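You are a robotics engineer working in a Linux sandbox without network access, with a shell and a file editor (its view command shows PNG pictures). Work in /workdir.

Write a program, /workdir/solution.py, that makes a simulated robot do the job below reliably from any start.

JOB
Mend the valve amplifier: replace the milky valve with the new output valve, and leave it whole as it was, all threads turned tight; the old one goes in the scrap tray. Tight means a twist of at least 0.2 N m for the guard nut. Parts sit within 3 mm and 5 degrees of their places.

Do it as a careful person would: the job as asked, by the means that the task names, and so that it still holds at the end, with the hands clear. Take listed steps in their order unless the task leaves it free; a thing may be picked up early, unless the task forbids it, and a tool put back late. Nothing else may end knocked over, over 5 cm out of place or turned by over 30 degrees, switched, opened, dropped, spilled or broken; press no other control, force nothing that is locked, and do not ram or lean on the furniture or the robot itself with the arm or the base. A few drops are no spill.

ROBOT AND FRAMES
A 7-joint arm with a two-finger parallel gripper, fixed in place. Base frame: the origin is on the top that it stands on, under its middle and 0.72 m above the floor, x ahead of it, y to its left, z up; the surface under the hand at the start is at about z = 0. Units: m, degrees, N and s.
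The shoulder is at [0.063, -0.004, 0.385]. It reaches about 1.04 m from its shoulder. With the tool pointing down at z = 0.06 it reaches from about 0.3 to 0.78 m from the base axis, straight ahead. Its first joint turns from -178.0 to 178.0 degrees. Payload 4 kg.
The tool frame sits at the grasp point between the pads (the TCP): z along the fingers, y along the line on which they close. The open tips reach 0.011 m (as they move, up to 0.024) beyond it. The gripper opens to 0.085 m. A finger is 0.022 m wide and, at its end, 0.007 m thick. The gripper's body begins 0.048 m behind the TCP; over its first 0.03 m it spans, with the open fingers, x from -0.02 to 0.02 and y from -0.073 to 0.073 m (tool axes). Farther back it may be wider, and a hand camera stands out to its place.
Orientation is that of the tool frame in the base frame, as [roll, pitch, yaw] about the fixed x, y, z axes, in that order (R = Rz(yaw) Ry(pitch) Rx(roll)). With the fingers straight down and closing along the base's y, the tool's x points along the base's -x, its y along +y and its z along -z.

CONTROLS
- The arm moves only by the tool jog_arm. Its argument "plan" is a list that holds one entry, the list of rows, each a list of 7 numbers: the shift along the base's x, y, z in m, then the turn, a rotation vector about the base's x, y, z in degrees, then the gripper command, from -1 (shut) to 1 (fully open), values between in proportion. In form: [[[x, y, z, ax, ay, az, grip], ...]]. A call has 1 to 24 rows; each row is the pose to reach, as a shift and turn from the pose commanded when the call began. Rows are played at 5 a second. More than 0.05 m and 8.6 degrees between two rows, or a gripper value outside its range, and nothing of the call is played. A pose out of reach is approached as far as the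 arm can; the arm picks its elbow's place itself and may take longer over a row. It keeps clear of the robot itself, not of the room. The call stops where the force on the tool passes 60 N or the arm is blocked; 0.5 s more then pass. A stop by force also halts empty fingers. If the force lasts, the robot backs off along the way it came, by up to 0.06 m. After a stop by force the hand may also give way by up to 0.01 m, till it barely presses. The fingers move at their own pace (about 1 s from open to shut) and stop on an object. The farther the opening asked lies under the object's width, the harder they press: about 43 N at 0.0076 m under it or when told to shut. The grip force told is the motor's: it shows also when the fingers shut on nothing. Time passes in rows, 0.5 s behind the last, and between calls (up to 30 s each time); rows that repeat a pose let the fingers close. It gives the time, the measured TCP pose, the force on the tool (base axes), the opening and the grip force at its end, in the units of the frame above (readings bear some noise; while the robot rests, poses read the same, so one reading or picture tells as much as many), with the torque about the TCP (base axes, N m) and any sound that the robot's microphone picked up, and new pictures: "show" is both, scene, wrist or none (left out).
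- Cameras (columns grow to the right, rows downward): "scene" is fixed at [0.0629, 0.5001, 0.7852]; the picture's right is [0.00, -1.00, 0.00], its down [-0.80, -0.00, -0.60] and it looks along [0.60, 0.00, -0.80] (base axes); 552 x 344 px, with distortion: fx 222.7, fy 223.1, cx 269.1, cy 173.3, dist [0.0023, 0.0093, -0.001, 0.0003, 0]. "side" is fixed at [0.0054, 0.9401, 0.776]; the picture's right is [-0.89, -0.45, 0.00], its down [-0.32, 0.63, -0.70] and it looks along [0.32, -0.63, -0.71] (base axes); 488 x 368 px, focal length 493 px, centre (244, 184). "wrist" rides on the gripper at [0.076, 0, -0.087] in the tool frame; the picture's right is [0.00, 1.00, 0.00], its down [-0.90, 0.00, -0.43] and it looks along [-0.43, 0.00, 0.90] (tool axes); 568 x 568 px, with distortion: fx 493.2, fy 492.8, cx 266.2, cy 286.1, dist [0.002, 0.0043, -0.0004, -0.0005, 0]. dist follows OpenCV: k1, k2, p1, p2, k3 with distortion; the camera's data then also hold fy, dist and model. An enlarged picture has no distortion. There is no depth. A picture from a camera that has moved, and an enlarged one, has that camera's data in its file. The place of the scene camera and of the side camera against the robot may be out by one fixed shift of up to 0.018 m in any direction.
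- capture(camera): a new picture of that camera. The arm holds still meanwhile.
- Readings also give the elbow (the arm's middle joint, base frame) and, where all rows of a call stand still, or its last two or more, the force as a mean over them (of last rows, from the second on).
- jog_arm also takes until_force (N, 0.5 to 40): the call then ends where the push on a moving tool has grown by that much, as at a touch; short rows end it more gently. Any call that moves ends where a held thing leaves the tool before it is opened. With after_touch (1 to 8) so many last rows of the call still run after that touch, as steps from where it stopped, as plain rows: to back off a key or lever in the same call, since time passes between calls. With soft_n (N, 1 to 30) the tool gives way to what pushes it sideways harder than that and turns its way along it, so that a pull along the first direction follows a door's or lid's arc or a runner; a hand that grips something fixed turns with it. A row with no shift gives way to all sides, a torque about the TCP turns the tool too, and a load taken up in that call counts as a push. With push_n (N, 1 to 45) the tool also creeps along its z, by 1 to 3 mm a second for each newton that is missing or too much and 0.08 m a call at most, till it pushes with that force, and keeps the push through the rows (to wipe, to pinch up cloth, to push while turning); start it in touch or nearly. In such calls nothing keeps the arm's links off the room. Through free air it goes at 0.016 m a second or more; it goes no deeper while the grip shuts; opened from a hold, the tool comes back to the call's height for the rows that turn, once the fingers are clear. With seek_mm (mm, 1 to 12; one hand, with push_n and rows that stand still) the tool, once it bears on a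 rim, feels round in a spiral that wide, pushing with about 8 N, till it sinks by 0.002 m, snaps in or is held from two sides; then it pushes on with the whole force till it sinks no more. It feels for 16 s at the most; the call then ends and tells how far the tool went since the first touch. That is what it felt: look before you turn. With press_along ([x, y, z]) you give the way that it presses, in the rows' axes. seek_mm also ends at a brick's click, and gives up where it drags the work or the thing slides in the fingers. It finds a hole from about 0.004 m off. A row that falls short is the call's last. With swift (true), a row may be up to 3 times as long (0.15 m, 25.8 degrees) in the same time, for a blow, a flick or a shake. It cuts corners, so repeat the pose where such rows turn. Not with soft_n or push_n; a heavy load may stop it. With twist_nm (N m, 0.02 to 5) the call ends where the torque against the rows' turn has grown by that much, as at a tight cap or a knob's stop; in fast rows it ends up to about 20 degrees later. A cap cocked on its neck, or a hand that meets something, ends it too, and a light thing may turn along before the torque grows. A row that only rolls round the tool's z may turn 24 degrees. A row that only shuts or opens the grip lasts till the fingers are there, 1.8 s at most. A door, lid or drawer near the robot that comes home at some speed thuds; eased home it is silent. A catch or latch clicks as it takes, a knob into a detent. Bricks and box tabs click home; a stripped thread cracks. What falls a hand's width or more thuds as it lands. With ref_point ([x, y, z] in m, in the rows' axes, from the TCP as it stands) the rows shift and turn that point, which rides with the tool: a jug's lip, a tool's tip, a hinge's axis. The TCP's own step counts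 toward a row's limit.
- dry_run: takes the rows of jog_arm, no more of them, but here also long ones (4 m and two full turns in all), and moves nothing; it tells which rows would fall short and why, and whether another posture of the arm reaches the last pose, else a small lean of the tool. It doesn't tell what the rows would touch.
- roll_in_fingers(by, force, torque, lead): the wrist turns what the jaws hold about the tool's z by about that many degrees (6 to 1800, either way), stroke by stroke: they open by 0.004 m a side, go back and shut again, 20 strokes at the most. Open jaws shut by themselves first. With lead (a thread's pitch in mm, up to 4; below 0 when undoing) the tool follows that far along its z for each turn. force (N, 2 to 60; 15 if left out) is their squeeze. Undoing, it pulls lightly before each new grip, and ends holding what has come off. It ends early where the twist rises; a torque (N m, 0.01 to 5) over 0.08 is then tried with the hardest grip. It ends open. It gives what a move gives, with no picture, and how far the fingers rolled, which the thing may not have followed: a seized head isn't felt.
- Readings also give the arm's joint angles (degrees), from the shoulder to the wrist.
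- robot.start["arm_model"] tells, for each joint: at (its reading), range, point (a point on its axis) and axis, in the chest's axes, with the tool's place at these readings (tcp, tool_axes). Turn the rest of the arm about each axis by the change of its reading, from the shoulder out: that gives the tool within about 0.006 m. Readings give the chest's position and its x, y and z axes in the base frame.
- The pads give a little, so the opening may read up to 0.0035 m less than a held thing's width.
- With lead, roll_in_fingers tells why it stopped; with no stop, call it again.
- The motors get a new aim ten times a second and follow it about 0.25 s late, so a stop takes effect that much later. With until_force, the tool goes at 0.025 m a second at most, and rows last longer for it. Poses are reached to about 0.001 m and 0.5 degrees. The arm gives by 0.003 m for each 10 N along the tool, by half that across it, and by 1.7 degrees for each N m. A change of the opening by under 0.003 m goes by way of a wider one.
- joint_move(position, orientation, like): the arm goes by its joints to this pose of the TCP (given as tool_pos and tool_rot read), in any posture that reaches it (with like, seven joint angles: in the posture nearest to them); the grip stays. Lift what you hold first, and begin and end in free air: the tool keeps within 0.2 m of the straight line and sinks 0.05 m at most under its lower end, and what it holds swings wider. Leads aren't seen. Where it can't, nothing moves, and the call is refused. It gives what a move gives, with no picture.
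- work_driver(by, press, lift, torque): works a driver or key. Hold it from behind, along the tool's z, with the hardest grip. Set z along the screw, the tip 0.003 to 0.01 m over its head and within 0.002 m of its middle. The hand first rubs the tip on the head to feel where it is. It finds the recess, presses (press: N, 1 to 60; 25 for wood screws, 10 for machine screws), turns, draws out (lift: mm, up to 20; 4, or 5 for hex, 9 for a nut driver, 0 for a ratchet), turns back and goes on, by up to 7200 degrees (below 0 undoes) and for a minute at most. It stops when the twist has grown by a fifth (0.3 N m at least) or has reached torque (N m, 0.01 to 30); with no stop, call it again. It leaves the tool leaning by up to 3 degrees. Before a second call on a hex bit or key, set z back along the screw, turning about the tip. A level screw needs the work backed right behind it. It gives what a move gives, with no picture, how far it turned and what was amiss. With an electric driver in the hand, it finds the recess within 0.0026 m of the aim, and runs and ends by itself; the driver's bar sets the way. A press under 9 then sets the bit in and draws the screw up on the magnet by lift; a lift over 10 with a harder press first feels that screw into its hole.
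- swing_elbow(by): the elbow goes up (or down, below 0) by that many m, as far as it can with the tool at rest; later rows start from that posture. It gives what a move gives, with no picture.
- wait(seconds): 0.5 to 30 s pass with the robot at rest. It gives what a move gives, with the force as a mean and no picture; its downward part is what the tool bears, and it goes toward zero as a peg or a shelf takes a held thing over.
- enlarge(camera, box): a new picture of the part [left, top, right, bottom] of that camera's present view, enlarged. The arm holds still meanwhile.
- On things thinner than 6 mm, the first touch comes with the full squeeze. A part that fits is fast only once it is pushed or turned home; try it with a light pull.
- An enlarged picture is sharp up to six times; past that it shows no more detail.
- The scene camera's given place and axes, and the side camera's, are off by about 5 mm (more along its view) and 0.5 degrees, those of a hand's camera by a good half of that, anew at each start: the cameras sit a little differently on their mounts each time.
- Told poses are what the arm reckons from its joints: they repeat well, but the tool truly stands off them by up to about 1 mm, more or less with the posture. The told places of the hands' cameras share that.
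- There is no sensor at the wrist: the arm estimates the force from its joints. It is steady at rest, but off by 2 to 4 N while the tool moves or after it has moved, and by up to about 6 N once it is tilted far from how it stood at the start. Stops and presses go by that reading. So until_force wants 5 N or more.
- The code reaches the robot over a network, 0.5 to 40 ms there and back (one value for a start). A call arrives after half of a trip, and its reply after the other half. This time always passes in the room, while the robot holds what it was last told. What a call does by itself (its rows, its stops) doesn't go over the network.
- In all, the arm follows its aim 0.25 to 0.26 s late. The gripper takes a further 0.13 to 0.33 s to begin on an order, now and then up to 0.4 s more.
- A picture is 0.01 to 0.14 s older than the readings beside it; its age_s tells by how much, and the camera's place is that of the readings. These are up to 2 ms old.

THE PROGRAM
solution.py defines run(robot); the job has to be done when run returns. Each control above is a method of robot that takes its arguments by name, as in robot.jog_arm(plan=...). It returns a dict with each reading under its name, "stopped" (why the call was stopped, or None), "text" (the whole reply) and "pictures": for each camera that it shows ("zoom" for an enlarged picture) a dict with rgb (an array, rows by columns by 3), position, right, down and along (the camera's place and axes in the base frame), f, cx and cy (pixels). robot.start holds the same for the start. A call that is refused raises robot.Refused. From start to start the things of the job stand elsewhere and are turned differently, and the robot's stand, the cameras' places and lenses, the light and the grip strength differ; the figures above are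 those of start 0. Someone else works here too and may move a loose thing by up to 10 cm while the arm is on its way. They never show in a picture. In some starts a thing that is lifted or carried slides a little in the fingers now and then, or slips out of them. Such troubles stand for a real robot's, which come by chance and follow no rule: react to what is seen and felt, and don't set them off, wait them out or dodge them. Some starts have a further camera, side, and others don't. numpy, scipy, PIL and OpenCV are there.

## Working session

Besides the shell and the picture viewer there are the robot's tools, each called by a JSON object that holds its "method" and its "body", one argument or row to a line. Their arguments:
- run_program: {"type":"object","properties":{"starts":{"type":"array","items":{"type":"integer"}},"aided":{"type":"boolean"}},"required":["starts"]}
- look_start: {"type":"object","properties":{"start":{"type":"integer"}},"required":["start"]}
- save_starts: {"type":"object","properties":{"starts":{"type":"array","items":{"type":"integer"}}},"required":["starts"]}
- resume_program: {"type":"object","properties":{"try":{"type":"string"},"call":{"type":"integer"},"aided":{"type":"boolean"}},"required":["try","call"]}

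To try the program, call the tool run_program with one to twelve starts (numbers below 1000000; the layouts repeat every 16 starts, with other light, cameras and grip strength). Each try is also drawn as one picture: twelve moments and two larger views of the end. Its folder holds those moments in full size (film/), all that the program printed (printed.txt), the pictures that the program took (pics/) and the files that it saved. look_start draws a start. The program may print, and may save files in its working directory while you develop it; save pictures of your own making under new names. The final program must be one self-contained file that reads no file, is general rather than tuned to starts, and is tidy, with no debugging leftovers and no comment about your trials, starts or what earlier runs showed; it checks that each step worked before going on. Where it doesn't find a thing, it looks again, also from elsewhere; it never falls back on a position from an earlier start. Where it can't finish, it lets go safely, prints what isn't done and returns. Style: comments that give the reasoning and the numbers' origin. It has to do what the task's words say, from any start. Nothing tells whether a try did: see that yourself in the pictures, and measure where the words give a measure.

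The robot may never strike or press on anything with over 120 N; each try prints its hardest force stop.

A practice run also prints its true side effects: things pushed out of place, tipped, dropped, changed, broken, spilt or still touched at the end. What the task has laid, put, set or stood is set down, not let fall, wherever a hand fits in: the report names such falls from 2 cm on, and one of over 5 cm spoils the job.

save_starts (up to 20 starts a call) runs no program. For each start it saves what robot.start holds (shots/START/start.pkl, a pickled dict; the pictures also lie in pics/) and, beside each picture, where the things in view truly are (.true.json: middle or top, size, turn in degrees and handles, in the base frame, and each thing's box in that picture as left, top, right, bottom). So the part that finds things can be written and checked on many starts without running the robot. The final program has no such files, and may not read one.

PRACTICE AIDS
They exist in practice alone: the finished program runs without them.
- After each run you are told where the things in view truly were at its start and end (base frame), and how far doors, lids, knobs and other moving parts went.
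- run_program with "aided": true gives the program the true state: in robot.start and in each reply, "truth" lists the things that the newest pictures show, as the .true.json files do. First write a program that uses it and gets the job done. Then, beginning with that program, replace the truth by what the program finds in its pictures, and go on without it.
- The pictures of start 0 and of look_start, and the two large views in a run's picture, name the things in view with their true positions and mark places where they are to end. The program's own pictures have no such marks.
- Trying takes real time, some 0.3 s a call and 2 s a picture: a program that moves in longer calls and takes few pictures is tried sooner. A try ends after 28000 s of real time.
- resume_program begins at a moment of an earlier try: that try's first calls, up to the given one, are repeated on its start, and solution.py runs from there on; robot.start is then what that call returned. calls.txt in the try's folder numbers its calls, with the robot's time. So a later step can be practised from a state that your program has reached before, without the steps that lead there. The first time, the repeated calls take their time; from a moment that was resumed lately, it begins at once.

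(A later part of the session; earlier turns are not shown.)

View /tmp/m.png

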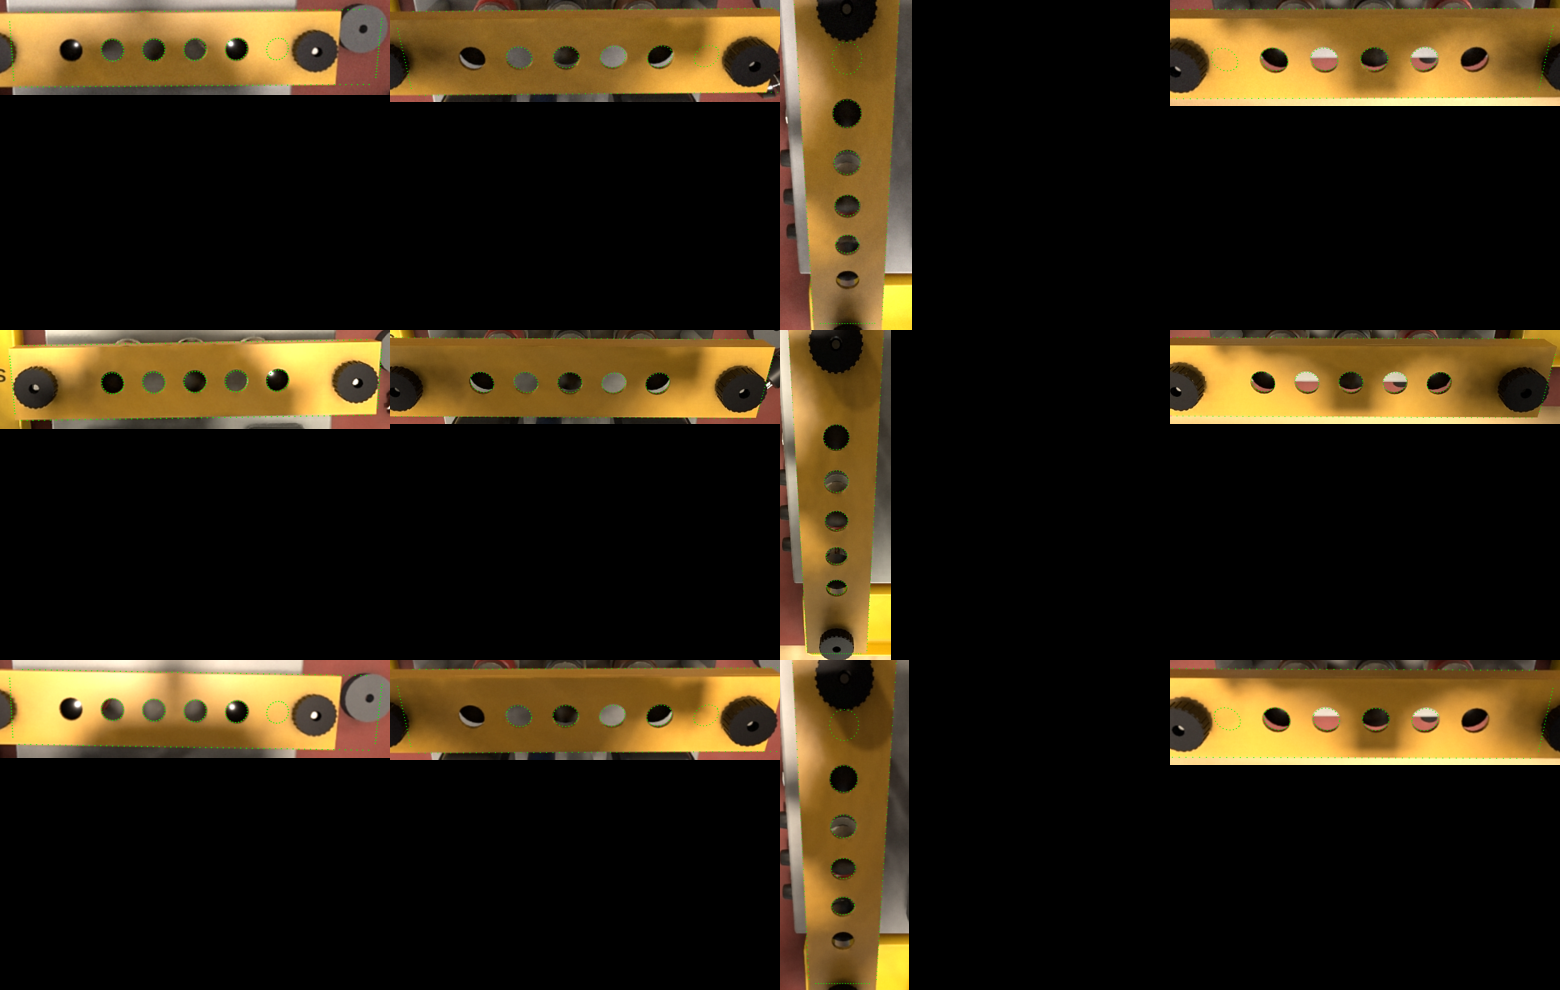

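```bash
cd /workdir && ls && ls src dev runs && cat src/p1_geom.py src/p2_kin.py
```

```text
dev
pics
runs
shots
solution.py
src
start0
tab.py
dev:
base.py
e1.py
e10.py
e2.py
e20.py
e21.py
e3.py
e4.py
e5.py
e6.py
e7.py
e8.py
e9.py
feas.py
feas2.py
lay.py
lib.py
meas.py
mont.py
wrap.py

runs:
002_start10
003_start0
004_start0
005_start0
006_start0
007_start0
008_start0
009_start0
009_start13
009_start2
009_start6
010_start0
010_start2
010_start6
011_start0
012_start0
013_start0
013_start4
014_start0
015_start0
016_start1
016_start10
016_start11
016_start12
016_start2
016_start3
016_start4
016_start5
016_start6
016_start7
016_start8
016_start9

src:
p1_geom.py
p2_kin.py
p3_vis.py
p4_hand.py
"""Mends the valve amplifier: nuts and guard off, valves swapped, guard and nuts back on.

Lengths are in metres and angles in degrees.  A pose is a 4 x 4 matrix.  The amplifier's frame
has its origin on the table under the middle of the guard, x along the guard toward the scrap
tray, y toward the transformers and z up.  Sizes of things are measured from pictures.
"""
import itertools

import cv2
import numpy as np
from scipy.ndimage import gaussian_filter1d
from scipy.spatial.transform import Rotation

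X, Y, Z = np.eye(3)

# The amplifier and what stands by it, in its own frame.
BOARD_TOP = 0.009
CHASSIS_TOP = 0.065
GUARD_TOP = 0.166
GUARD_HALF = np.array([0.124, 0.025])
GUARD_DEPTH = 0.015
VENTS_X = 0.028 * np.arange(-2, 3)
VENT_RADIUS = 0.0076
STUDS_X = (0.105, -0.105)
STUD_TOP = 0.174
SOCKETS_X = (0.0, 0.056, -0.056)
TRAY_AT = np.array([0.222, 0.025])
TRAY_HALF = np.array([0.05, 0.065])
TRAY_FLOOR = 0.013
TRAY_RIM = 0.037
STAND_AT = np.array([-0.215, 0.0])

# A nut's frame lies in the middle of its top face.
NUT_RADIUS = 0.013
NUT_HEIGHT = 0.013
NUT_PITCH = 0.001

# A valve's frame lies at the tip of its spigot, with z toward the dome.
VALVE_LENGTH = 0.089
BASE_SPAN = (0.012, 0.034)
BASE_RADIUS = 0.0162
GLASS_RADIUS = 0.0146
GLASS_MIDDLE = 0.056
VALVE_SEAT = 0.066

# The gripper.
FULL_OPENING = 0.0852
SHUT = 0.0


class Failure(Exception):
    """A step cannot be finished."""


class Lost(Exception):
    """A thing has slipped out of the fingers, or was not caught by them."""


# ---------------------------------------------------------------- geometry

def unit(v):
    return np.asarray(v, float) / np.linalg.norm(v)


def level(angle):
    """The level direction at this azimuth."""
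    return np.array([np.cos(np.radians(angle)), np.sin(np.radians(angle)), 0.0])


def azimuth(v):
    return np.degrees(np.arctan2(v[1], v[0]))


def pose(shift=(0, 0, 0), turn=(0, 0, 0)):
    """The pose with this shift and this rotation vector."""
    T = np.eye(4)
    T[:3, :3] = cv2.Rodrigues(np.radians(np.asarray(turn, float)))[0]
    T[:3, 3] = shift
    return T


def frame(origin, z, x):
    """The pose with this z axis, and with its x axis as near to x as can be."""
    z = unit(z)
    x = unit(x - z * np.dot(x, z))
    T = np.eye(4)
    T[:3] = np.column_stack([x, np.cross(z, x), z, origin])
    return T


def inverse(T):
    return np.linalg.inv(T)


def place(T, points):
    return np.asarray(points, float) @ T[:3, :3].T + T[:3, 3]


def shifted(T, shift):
    return pose(shift) @ T


def turned(T, turn):
    """T turned about its own origin by a rotation vector in the outer axes."""
    return pose(T[:3, 3], turn) @ pose(-T[:3, 3]) @ T


def gap(start, end):
    """The shift and the rotation vector that lead from one pose to another."""
    turn = Rotation.from_matrix(end[:3, :3] @ start[:3, :3].T).as_rotvec(degrees=True)
    return end[:3, 3] - start[:3, 3], turn


def span(low, high, step):
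    return np.linspace(low, high, max(2, int(np.ceil(abs(high - low) / step)) + 1))


def box_skin(xs, ys, zs, step):
    """Points on the faces of a box."""
    grid = np.stack(np.meshgrid(*[span(*r, step) for r in (xs, ys, zs)], indexing="ij"), -1)
    outer = np.ones(grid.shape[:3], bool)
    outer[1:-1, 1:-1, 1:-1] = False
    return grid[outer]


def ring(count):
    a = np.arange(count) * 2 * np.pi / count
    return np.column_stack([np.cos(a), np.sin(a), 0 * a])


def tube_skin(radius, zs, step):
    """Points on the wall of a cylinder about the z axis."""
    around = radius * ring(max(6, int(2 * np.pi * radius / step)))
    return np.vstack([around + z * Z for z in span(*zs, step)])


# ---------------------------------------------------------------- the arm's joints

class Chain:
    """Forward and inverse kinematics from the arm model that the robot tells."""

    def __init__(self, start):
        model = start["arm_model"]
        axes = np.array(start["chest axes"])
        chest = frame(start["chest position"], axes[2], axes[0])
        self.at = np.array(model["at"])
        self.limits = np.array(model["range"])
        self.points = place(chest, model["point"])
        self.axes = np.array(model["axis"]) @ chest[:3, :3].T
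        tool_axes = np.array(model["tool_axes"])
        self.tool = chest @ frame(model["tcp"], tool_axes[2], tool_axes[0])
        self.wrist_in_tool = place(inverse(self.tool), self.points[5])

    def forward(self, q):
        """The tool's pose, and a point on each joint's axis with that axis."""
        T, points, axes = np.eye(4), [], []
        for point, axis, angle in zip(self.points, self.axes, q - self.at):
            points.append(place(T, point))
            axes.append(T[:3, :3] @ axis)
            step = pose(turn=axis * angle)
            step[:3, 3] = point - step[:3, :3] @ point
            T = T @ step
        return T @ self.tool, np.array(points), np.array(axes)

    def postures(self, tool, swing):
        """Elbow-up joint angles for this tool pose, with the third joint at `swing`."""
        wrist = place(tool, self.wrist_in_tool)
        q = np.array([azimuth(wrist - self.points[0]), 30, swing, 90, 0, 0, 0.0])
        for _ in range(25):  # joints 1, 2 and 4 place the wrist ...
            now, points, axes = self.forward(q)
            miss = wrist - points[5]
            if np.linalg.norm(miss) < 1e-4:
                break
            jacobian = np.cross(axes, points[5] - points)[[0, 1, 3]].T
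            step = np.degrees(np.linalg.lstsq(jacobian, miss, rcond=1e-3)[0])
            q[[0, 1, 3]] += step / max(1, np.abs(step).max() / 25)
        else:
            return []
        # ... and the last three, whose axes meet there, turn the tool.
        basis = frame(wrist, axes[4], np.cross(axes[5], axes[4]))[:3, :3]
        M = basis.T @ tool[:3, :3] @ now[:3, :3].T @ basis
        found = []
        for side in (1, -1):
            q[4] = azimuth(side * M[:, 2])
            q[5] = side * np.degrees(np.arccos(np.clip(M[2, 2], -1, 1)))
            q[6] = azimuth(side * M[2] * [-1, 1, 0]) * np.sign(axes[4] @ axes[6])
            if self.slack(q) > 0:
                found.append(q.copy())
        return found

    def follow(self, q, tool):
        """The posture that a straight move from q to a tool pose ends in, or None."""
        for _ in range(40):
            now, points, axes = self.forward(q)
            shift, turn = gap(now, tool)
            miss = np.concatenate([shift, np.radians(turn)])
            if np.linalg.norm(miss) < 1e-3:
                return q if self.slack(q) > -6 else None
            jacobian = np.hstack([np.cross(axes, now[:3, 3] - points), axes]).T
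            step = np.degrees(np.linalg.lstsq(jacobian, miss, rcond=1e-3)[0])
            q = q + step / max(1, np.abs(step).max() / 8)
        return None

    def slack(self, q):
        """How far the joints stand inside their ranges, less 6 degrees kept for small moves."""
        return min((q - self.limits[:, 0]).min(), (self.limits[:, 1] - q).min()) - 6

    def strain(self, q):
        """Low for a posture with the elbow up and no joint near its end or stretched out."""
        return (abs(q[2]) + 0.3 * abs(q[4]) + 4 * max(0, 20 - self.slack(q))
                + 4 * max(0, 35 - q[3]) + 2 * max(0, 25 - abs(q[5])))


# ---------------------------------------------------------------- what is in the way

def fingertip(opening):
    """How far the tips reach beyond the TCP: they move on an arc as the fingers shut."""
    return np.interp(opening, [0.035, 0.06, FULL_OPENING], [0.024, 0.020, 0.011])


def hand_skin(opening):
    """Points on the gripper, its cameras and the wrist, in the tool frame."""
    tip, pad = fingertip(opening), opening / 2
    knee, knuckle = np.array([0, pad + 0.032, tip - 0.046]), np.array([0, 0.071, -0.08])
    finger = np.vstack([
        box_skin((-0.011, 0.011), (pad, pad + 0.0075), (tip - 0.037, tip), 0.004),
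        box_skin((-0.008, 0.008), (pad + 0.014, pad + 0.0145), (tip - 0.042, tip - 0.007), 0.005),
        box_skin((-0.0195, 0.0195), (pad, pad + 0.014), (-0.06, tip - 0.04), 0.008),
        *[knee + (knuckle - knee) * t + x * X
          for t in span(0, 1, 0.1) for x in (-0.014, -0.005, 0.005, 0.014)],
        box_skin((-0.014, 0.014), (0.05, 0.071), (-0.1, -0.08), 0.01)])
    return np.vstack([
        finger, finger * [1, -1, 1],
        box_skin((-0.02, 0.02), (-0.03, 0.03), (-0.06, -0.048), 0.008),
        tube_skin(0.043, (-0.125, -0.068), 0.012),
        tube_skin(0.05, (-0.36, -0.135), 0.02),
        box_skin((0.04, 0.098), (-0.022, 0.022), (-0.12, -0.07), 0.01),
        box_skin((0.04, 0.088), (-0.05, 0.05), (-0.2, -0.135), 0.015)])


NUT_SKIN = tube_skin(NUT_RADIUS, (-NUT_HEIGHT, 0), 0.006)
GUARD_SKIN = box_skin((-GUARD_HALF[0], GUARD_HALF[0]), (-GUARD_HALF[1], GUARD_HALF[1]),
                      (-GUARD_DEPTH, 0), 0.01)
VALVE_SKIN = np.vstack([tube_skin(0.01, (0, BASE_SPAN[0]), 0.006),
                        tube_skin(BASE_RADIUS, (BASE_SPAN[0], VALVE_LENGTH), 0.006)])


class Solid:
    """A box, or with a radius an upright cylinder, given in the frame T."""

    def __init__(self, T, xs, ys, zs, radius=0.0):
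        limits = np.array([xs, ys, zs], float)
        self.into = inverse(T @ pose(limits.mean(1)))
        self.half = np.abs(limits[:, 1] - limits[:, 0]) / 2
        self.radius = radius

    @classmethod
    def cylinder(cls, T, x, y, radius, zs):
        return cls(T, (x, x), (y, y), zs, radius)

    def distance(self, points):
        out = np.abs(place(self.into, points)) - self.half
        beside = np.hypot(*np.maximum(out[:, :2], 0).T) + np.minimum(out[:, :2].max(1), 0)
        out = np.column_stack([beside - self.radius, out[:, 2]])
        return (np.hypot(*np.maximum(out, 0).T) + np.minimum(out.max(1), 0)).min()


def fixed_solids(amp, cameras):
    """All that stays where it is, by name."""
    base = np.eye(4)
    solids = {
        "table": Solid(base, (-2, 2), (-2, 2), (-1, 0)),
        "robot's plate": Solid(base, (-0.09, 0.135), (-0.145, 0.215), (0, 0.1)),
        "mast": Solid.cylinder(base, -0.05, 0.155, 0.028, (0, 1.5)),
        "board": Solid(amp, (-0.29, 0.29), (-0.11, 0.16), (-1, BOARD_TOP)),
        "chassis": Solid(amp, (-0.131, 0.131), (-0.051, 0.121), (0, CHASSIS_TOP)),
        "knobs": Solid(amp, (-0.11, 0.11), (-0.068, 0), (0.015, 0.06)),
        "transformers": Solid(amp, (-0.118, 0.113), (0.056, 0.12), (0, 0.129)),
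        "stand": Solid.cylinder(amp, *STAND_AT, 0.0245, (0, 0.0255)),
        "leaflet": Solid(amp @ pose((0, 0.17, 0), (-45, 0, 0)), (-0.33, 0.3), (0, 0.2), (0, 0.4)),
        "microphone": Solid(amp, (0.25, 0.37), (0.23, 0.6), (0.2, 0.42)),
        "cloths": Solid(amp, (0.4, 0.7), (0.0, 0.4), (0, 0.09))}
    for x in STUDS_X:
        solids["post", x] = Solid.cylinder(amp, x, 0, 0.0065, (0, STUD_TOP))
    for x in SOCKETS_X:
        solids["valve", x] = Solid.cylinder(amp, x, 0, BASE_RADIUS, (0, VALVE_SEAT + VALVE_LENGTH))
    for k, position in enumerate(cameras):
        solids["camera", k] = Solid(pose(position), *[(-0.03, 0.03)] * 3)
    return solids


def tray_solids(tray):
    """The floor and the four walls of a tray whose frame lies on the table under its middle."""
    (x, y), wall, zs = TRAY_HALF, 0.005, (0, TRAY_RIM)
    return {"tray": Solid(tray, (-x, x), (-y, y), (-1, TRAY_FLOOR)),
            **{("rim x", s): Solid(tray, (s * x, s * (x + wall)), (-y, y), zs) for s in (1, -1)},
            **{("rim y", s): Solid(tray, (-x, x), (s * y, s * (y + wall)), zs) for s in (1, -1)}}
```

```bash
cd /workdir && cat src/p3_vis.py
```

```text
# ---------------------------------------------------------------- pictures

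def ramp(values, low, high):
    return np.clip((values - low) / (high - low), 0, 1)


def sample(image, pixels):
    """The image at these pixels (an array of rows by columns by 2), interpolated."""
    pixels = pixels.astype(np.float32)
    return cv2.remap(image, pixels[..., 0], pixels[..., 1], cv2.INTER_LINEAR,
                     borderMode=cv2.BORDER_REPLICATE)


class View:
    """A picture, its camera, and which of its pixels show the scene rather than the hand."""

    def __init__(self, picture, mount=np.eye(4)):
        self.rgb = picture["rgb"].astype(np.float32)
        self.camera = frame(picture["position"], picture["along"], picture["right"]) @ mount
        self.focal = np.array([picture["f"], picture.get("fy", picture["f"])])
        self.centre = np.array([picture["cx"], picture["cy"]])
        self.dist = np.array(picture.get("dist", np.zeros(5)))
        self.clear = np.zeros(self.rgb.shape[:2], np.uint8)
        self.clear[2:-2, 2:-2] = 1

    def project(self, local):
        """The pixels of points given in the camera's own frame."""
        xy = np.clip(local[..., :2] / np.maximum(local[..., 2:], 1e-3), -3, 3)
        k1, k2, p1, p2, k3 = self.dist
        r2 = (xy ** 2).sum(-1, keepdims=True)
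        gain = 1 + r2 * (k1 + r2 * (k2 + r2 * k3)) + 2 * (xy @ [p2, p1])[..., None]
        return (xy * gain + r2 * [p2, p1]) * self.focal + self.centre

    def pixels(self, points):
        return self.project(place(inverse(self.camera), points))

    def scale(self, point):
        """Pixels to the metre at this point."""
        return self.focal[0] / max(place(inverse(self.camera), point)[2], 0.03)

    def hide(self, points):
        """Leave out the part of the picture that these points span."""
        local = place(inverse(self.camera), points)
        pixels = self.project(local[local[:, 2] > 0.03])
        if len(pixels) > 2:
            cv2.fillConvexPoly(self.clear, cv2.convexHull(np.round(pixels).astype(np.int32)), 0)

    def lookup(self, image, pixels):
        """The image's values at these pixels, and whether they show the scene."""
        height, width = self.clear.shape
        columns = np.clip(np.round(pixels[..., 0]), 0, width - 1).astype(int)
        rows = np.clip(np.round(pixels[..., 1]), 0, height - 1).astype(int)
        return image[rows, columns], self.clear[rows, columns] > 0

    def colours(self):
        """Soft maps of yellow and red.  Ratios of channels don't change with light and shade:
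        log green/blue is over 1 on guard and tray, 0.4 on the table and 0 on the board;
        log red/green is 0.8 on the board and under 0.4 on the others."""
        r, g, b = np.log(cv2.GaussianBlur(self.rgb, (0, 0), 0.7) + 4).transpose(2, 0, 1)
        return ramp(g - b, 0.5, 0.75), ramp(r - g, 0.35, 0.6) * ramp(g - b, 0.45, 0.25)

    def light(self):
        """Log of the red channel, in which black parts stand out from board and table alike."""
        return np.log(cv2.GaussianBlur(self.rgb[..., 0], (0, 0), 0.7) + 8)

    def warmth(self):
        """High on board, table and guard, low on black or grey parts, in sun and in shade."""
        r, _, b = np.log(cv2.GaussianBlur(self.rgb, (0, 0), 0.7) + 8).transpose(2, 0, 1)
        return r - 0.85 * b

    def dips(self, image, width, point):
        """By how much the image dips in patches narrower than this width at that point."""
        size = int(width * self.scale(point)) | 1
        return cv2.morphologyEx(image, cv2.MORPH_CLOSE, np.ones((size, size), np.uint8)) - image

    def yellowness(self):
        """A map whose edges are those of the guard, whatever the light on it."""
        _, g, b = cv2.GaussianBlur(self.rgb, (0, 0), 0.7).transpose(2, 0, 1)
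        return 2 * (g - b) / (g + b + 40)


# ---------------------------------------------------------------- finding things roughly

def patch(xs, ys, z, step):
    x, y = np.meshgrid(span(*xs, step), span(*ys, step))
    return np.column_stack([x.ravel(), y.ravel(), np.full(x.size, z)])


def best_place(view, pattern, places, yaws, most):
    """The pose at which a pattern fits the picture best, and its score of at most 1.

    A pattern is a list of (map, points of the thing, the map's expected values there); at most
    `most` points of each are used.  The score is their mean correlation, lessened where the map
    is flat (it should vary by well over 0.05) or where points are out of sight.
    """
    into = inverse(view.camera)
    origins = place(into, places).astype(np.float32)
    best = (-np.inf, None)
    for yaw in yaws:
        turn = into[:3, :3] @ pose(turn=yaw * Z)[:3, :3]
        score = 0
        for image, points, expected in pattern:
            some = np.random.default_rng(0).permutation(len(points))[:most]
            local = origins[:, None] + (points[some] @ turn.T).astype(np.float32)
            values, clear = view.lookup(image, view.project(local))
            share = clear / np.maximum(clear.sum(1, keepdims=True), 1)
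            a, b = [v - (share * v).sum(1, keepdims=True) for v in (values, expected[some])]
            spreads = [(share * v * v).sum(1) + 0.05 ** 2 for v in (a, b)]
            score += (share * a * b).sum(1) * np.sqrt(clear.mean(1) / (spreads[0] * spreads[1]))
        k = int(np.argmax(score))
        if score[k] / len(pattern) > best[0]:
            best = (score[k] / len(pattern), pose(places[k], yaw * Z))
    return best


def spots(view, mask, z, step):
    """The places at height z that the marked pixels show, thinned out to one in each cell."""
    rows, columns = np.nonzero(mask & (view.clear > 0))
    rays = np.column_stack([(np.column_stack([columns, rows]) - view.centre) / view.focal,
                            np.ones(len(rows))]) @ view.camera[:3, :3].T
    rays, eye = rays[rays[:, 2] < -0.1], view.camera[:3, 3]
    points = eye + rays * ((z - eye[2]) / rays[:, 2:])
    points = points[np.hypot(*points[:, :2].T) < 1.0]
    cells = np.unique(np.round(points[:, :2] / step), axis=0) * step
    return np.column_stack([cells, np.full(len(cells), z)])


def search(view, pattern, places, step, yaws):
    """best_place over the given places and yaws, then twice more finely about the best."""
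    if len(places) == 0:
        return 0.0, np.eye(4)
    score, T = best_place(view, pattern, places, yaws, 200)
    turns = np.linspace(-1, 1, 7) * (yaws[1] - yaws[0]) if len(yaws) > 1 else np.zeros(1)
    for fine in (1, 1 / 3):
        near = T[:3, 3] + fine * patch((-step, step), (-step, step), 0, step / 2.9)
        score, T = best_place(view, pattern, near, azimuth(T[:3, 0]) + fine * turns, 2000)
    return score, T


def within(points, xs, half_y):
    return (points[:, 0] > xs[0]) & (points[:, 0] < xs[1]) & (np.abs(points[:, 1]) < half_y)


def spot_amplifier(view):
    """A score and the amplifier's frame, from the colours of board, tray and guard."""
    yellow, red = view.colours()
    floor = patch((-0.33, 0.33), (-0.15, 0.2), BOARD_TOP, 0.012)
    tray = within(floor - [*TRAY_AT, 0], (-TRAY_HALF[0], TRAY_HALF[0]), TRAY_HALF[1])
    board = within(floor - 0.025 * Y, (-0.29, 0.29), 0.135) & ~tray
    open_floor = ~within(floor - 0.1 * Y, (-0.15, 0.15), 0.16)
    chassis = patch((-0.125, 0.125), (-0.045, 0.11), CHASSIS_TOP, 0.02)
    guard = patch((-0.12, 0.12), (-0.02, 0.02), GUARD_TOP, 0.01)
    pattern = [(red, np.vstack([floor[open_floor], chassis]), np.r_[board[open_floor], 0 * chassis[:, 0]]),
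               (yellow, np.vstack([floor[open_floor], guard]), np.r_[tray[open_floor], 1 + 0 * guard[:, 0]])]
    reds = spots(view, red > 0.8, 0, 0.025)[:, None] + patch((-0.1, 0.1), (-0.1, 0.1), 0, 0.025)
    places = np.unique(np.round(reds.reshape(-1, 3) / 0.025), axis=0) * 0.025
    return search(view, pattern, places, 0.025, np.arange(0, 360, 10))


def spot_guard(view, places, yaws, nuts_on=False):
    """A score and the guard's frame: more yellow than what is round it and seen in its vents."""
    x, y = GUARD_HALF
    points = patch((-x - 0.02, x + 0.02), (-y - 0.015, y + 0.015), 0, 0.002)
    vents = np.hypot(np.abs(points[:, :1] - VENTS_X).min(1), points[:, 1]) < VENT_RADIUS
    nuts = np.hypot(np.abs(points[:, :1] - STUDS_X).min(1), points[:, 1]) < NUT_RADIUS * nuts_on
    sheet = within(points, (-x, x), y) & ~vents & ~nuts
    return search(view, [(view.yellowness(), points, 1.0 * sheet)], places, 0.006, yaws)


def spot_nut(view, places):
    """A score and the frame of a nut that lies flat: a black disc with light all round it."""
    points = patch((-0.024, 0.024), (-0.024, 0.024), -NUT_HEIGHT / 2, 0.002)
    r = np.hypot(*points[:, :2].T)
    keep = (r > 0.005) & (r < 0.024)
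    pattern = [(view.warmth() + 0.5 * view.light(), points[keep], ramp(r[keep], 0.012, 0.016))]
    return search(view, pattern, places, 0.004, [0])


def spot_valve(view, places):
    """A score, the frame of a valve that lies with its middle at one of the places, and by how
    much it scores better than when turned end for end.

    Its base is black from side to side, while the glass shows a black core only half as wide.
    """
    points = patch((-0.01, VALVE_LENGTH + 0.01), (-0.025, 0.025), 0, 0.0015)
    warmth = np.ones(len(points))
    for xs, radius, value in [((0.002, 0.012), 0.01, 0.3), ((0, 0.012), 0.004, 0),
                              (BASE_SPAN, BASE_RADIUS, 0), ((BASE_SPAN[1], 0.076), GLASS_RADIUS, 0.55),
                              ((0.038, 0.068), 0.007, 0.05), ((0.076, 0.082), 0.014, 0.15),
                              ((0.082, 0.088), 0.012, 0.1)]:
        warmth[within(points, xs, radius)] = value
    pattern = [(view.warmth(), points - VALVE_LENGTH / 2 * X, warmth)]
    one = search(view, pattern, places, 0.005, np.arange(0, 360, 10))
    near = one[1][:3, 3] + patch((-0.01, 0.01), (-0.01, 0.01), 0, 0.005)
    other = search(view, pattern, near, 0.005, azimuth(-one[1][:3, 0]) + np.array([-5, 0, 5]))
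    score, T = max(one, other, key=lambda found: found[0])
    valve = frame(T[:3, 3] - VALVE_LENGTH / 2 * T[:3, 0], T[:3, 0], -Z)
    return score, valve, abs(one[0] - other[0])


# ---------------------------------------------------------------- fitting outlines

def prism_outline(eye, points, normals, depth):
    """The outline of a plate whose top face has these rim points and outward normals: where a
    wall faces the eye it is the wall's lower edge.  Gives points, tangents and the way out."""
    lower = np.einsum("ij,ij->i", normals, eye - points) > 0
    return (points - np.outer(lower * depth, Z), np.cross(Z, normals),
            normals + np.outer(1 - 2 * lower, Z))


def guard_outline(eye):
    """The guard's sides, ends and vents; its frame lies in the middle of its top face."""
    (x, y), sheet = GUARD_HALF, 0.002
    along, across = span(-x + 0.004, x - 0.004, 0.004), span(-y + 0.005, y - 0.005, 0.002)
    rims = [(v * X + VENT_RADIUS * ring(24), -ring(24), sheet) for v in VENTS_X]
    for s in (1, -1):
        rims.append((np.outer(along, X) + s * y * Y, np.tile(s * Y, (len(along), 1)), GUARD_DEPTH))
        rims.append((np.outer(across, Y) + s * x * X, np.tile(s * X, (len(across), 1)), sheet))
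    return [np.vstack(part) for part in zip(*[prism_outline(eye, *rim) for rim in rims])]


def lathe_outline(eye, profile):
    """The outline of a convex turned part, given as (radius, z) from its foot to its top."""
    profile = np.array(profile)
    faces = np.vstack([(0, -1), [unit(d[::-1] * [1, -1]) for d in np.diff(profile, axis=0)], (0, 1)])
    around, parts = ring(72), []
    for k, (radius, z) in enumerate(profile):  # a corner shows where just one of its faces does
        points = radius * around + z * Z
        below, above = [n * around + m * Z for n, m in faces[k:k + 2]]
        facing = [np.einsum("ij,ij->i", n, eye - points) > 0 for n in (below, above)]
        keep = facing[0] != facing[1]
        parts.append((points[keep], np.cross(Z, around[keep]), (below + above)[keep]))
    for (n, m), low, high in zip(faces[1:], profile, profile[1:]):  # where sight grazes a face
        cosine = (low[0] - m / n * (eye[2] - low[1])) / max(np.hypot(*eye[:2]), 1e-6)
        if abs(cosine) < 1:
            for side in (1, -1):
                out = level(azimuth(eye) + side * np.degrees(np.arccos(cosine)))
                a, b = low[0] * out + low[1] * Z, high[0] * out + high[1] * Z
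                t = span(0.1, 0.9, 0.001 / np.linalg.norm(b - a))[:, None]
                parts.append((a + t * (b - a), unit(b - a) + 0 * t, n * out + m * Z + 0 * t))
    return [np.vstack(part) for part in zip(*parts)]


def nut_outline(eye):
    return lathe_outline(eye, [(NUT_RADIUS, -NUT_HEIGHT), (NUT_RADIUS, 0)])


def valve_outline(eye):
    """The black base and the dome; the clear glass between them shows too little."""
    low, high = BASE_SPAN
    base = lathe_outline(eye, [(BASE_RADIUS - 0.001, low), (BASE_RADIUS, low + 0.001),
                               (BASE_RADIUS, high - 0.001)])
    dome = lathe_outline(eye, [(GLASS_RADIUS, 0.076), (GLASS_RADIUS, 0.078), (0.012, 0.087),
                               (0.004, VALVE_LENGTH)])
    return [np.vstack([b[base[0][:, 2] < high - 0.002], d[dome[0][:, 2] > 0.0761]])
            for b, d in zip(base, dome)]


def find_edges(view, image, pixels, normals, reach):
    """How far along each normal the image rises most steeply, whether it does so clearly,
    and whether that stretch is in plain view."""
    steps = np.arange(-reach - 2, reach + 2.1, 0.5)
    lines = pixels[:, None] + normals[:, None] * steps[:, None]
    slope = 2 * gaussian_filter1d(sample(image, lines), 1.6, axis=1, order=1)
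    peak = 4 + np.argmax((slope * np.exp(-0.5 * (steps / reach) ** 2))[:, 4:-4], axis=1)
    before, at, after = [slope[np.arange(len(peak)), peak + k] for k in (-1, 0, 1)]
    fine = np.clip(0.5 * (before - after) / np.minimum(before - 2 * at + after, -1e-6), -1, 1)
    clear = view.lookup(image, lines[:, [4, len(steps) // 2, -5]])[1].all(1)
    return steps[peak] + 0.5 * fine, clear & (at > 0.03), clear


def fit(views, images, outline, guess, spread, reaches, mount_spread=(0,) * 6):
    """Fit a thing's outline to the edges in some pictures.

    The images are brighter outside the thing than in it.  spread tells how far the guess may be
    off, as shifts and turns in the thing's own axes (0 holds one fixed); mount_spread tells the
    same of the camera's mount.  Edges are sought within each of the reaches (metres) in turn.
    Gives the pose, the correction of the mount, and the share of the outline that was matched.
    """
    spread = np.array([*spread, *mount_spread], float)
    x = np.zeros(12)

    def poses(x):
        x = x * spread
        return guess @ pose(x[:3], x[3:6]), pose(x[6:9], x[9:])

    def seen(view, x):
        thing, mount = poses(x)
        return inverse(view.camera @ mount) @ thing

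    for reach in reaches:
        slopes, misses, widths, shown = [], [], [], 0
        for view, image in zip(views, images):
            T = seen(view, x)
            points, tangents, outward = outline(inverse(T)[:3, 3])
            pixels, ahead, out = [view.project(place(T, points + 1e-4 * d))
                                  for d in (0, tangents, outward)]
            normals = (ahead - pixels)[:, ::-1] * [1, -1]
            normals *= np.sign(np.einsum("ij,ij->i", normals, out - pixels))[:, None]
            normals /= np.linalg.norm(normals, axis=1, keepdims=True) + 1e-12
            width = max(2.0, reach * view.scale(guess[:3, 3]))
            miss, good, clear = find_edges(view, image, pixels, normals, width)
            moved = [view.project(place(seen(view, x + 1e-3 * e), points)) for e in np.eye(12)]
            slopes.append(1e3 * np.einsum("kij,ij->ik", moved - pixels, normals)[good])
            misses.append(miss[good])
            widths.append(np.full(good.sum(), width))
            shown += clear.sum()
        J, misses, widths = np.vstack(slopes), np.concatenate(misses), np.concatenate(widths)
        step = np.zeros(12)
        for share in (1, 0.6, 0.4, 0.3, 0.25, 0.25):  # edges that don't agree count less and less
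            left = (misses - J @ step) / (share * widths)
            weights = 1 / (1 + left ** 2) ** 2 / (0.5 * widths) ** 2
            step = np.linalg.solve((J.T * weights) @ J + np.eye(12), (J.T * weights) @ misses - x)
        x = x + step
    return (*poses(x), (np.abs(left) < 2).sum() / max(shown, 30))
```

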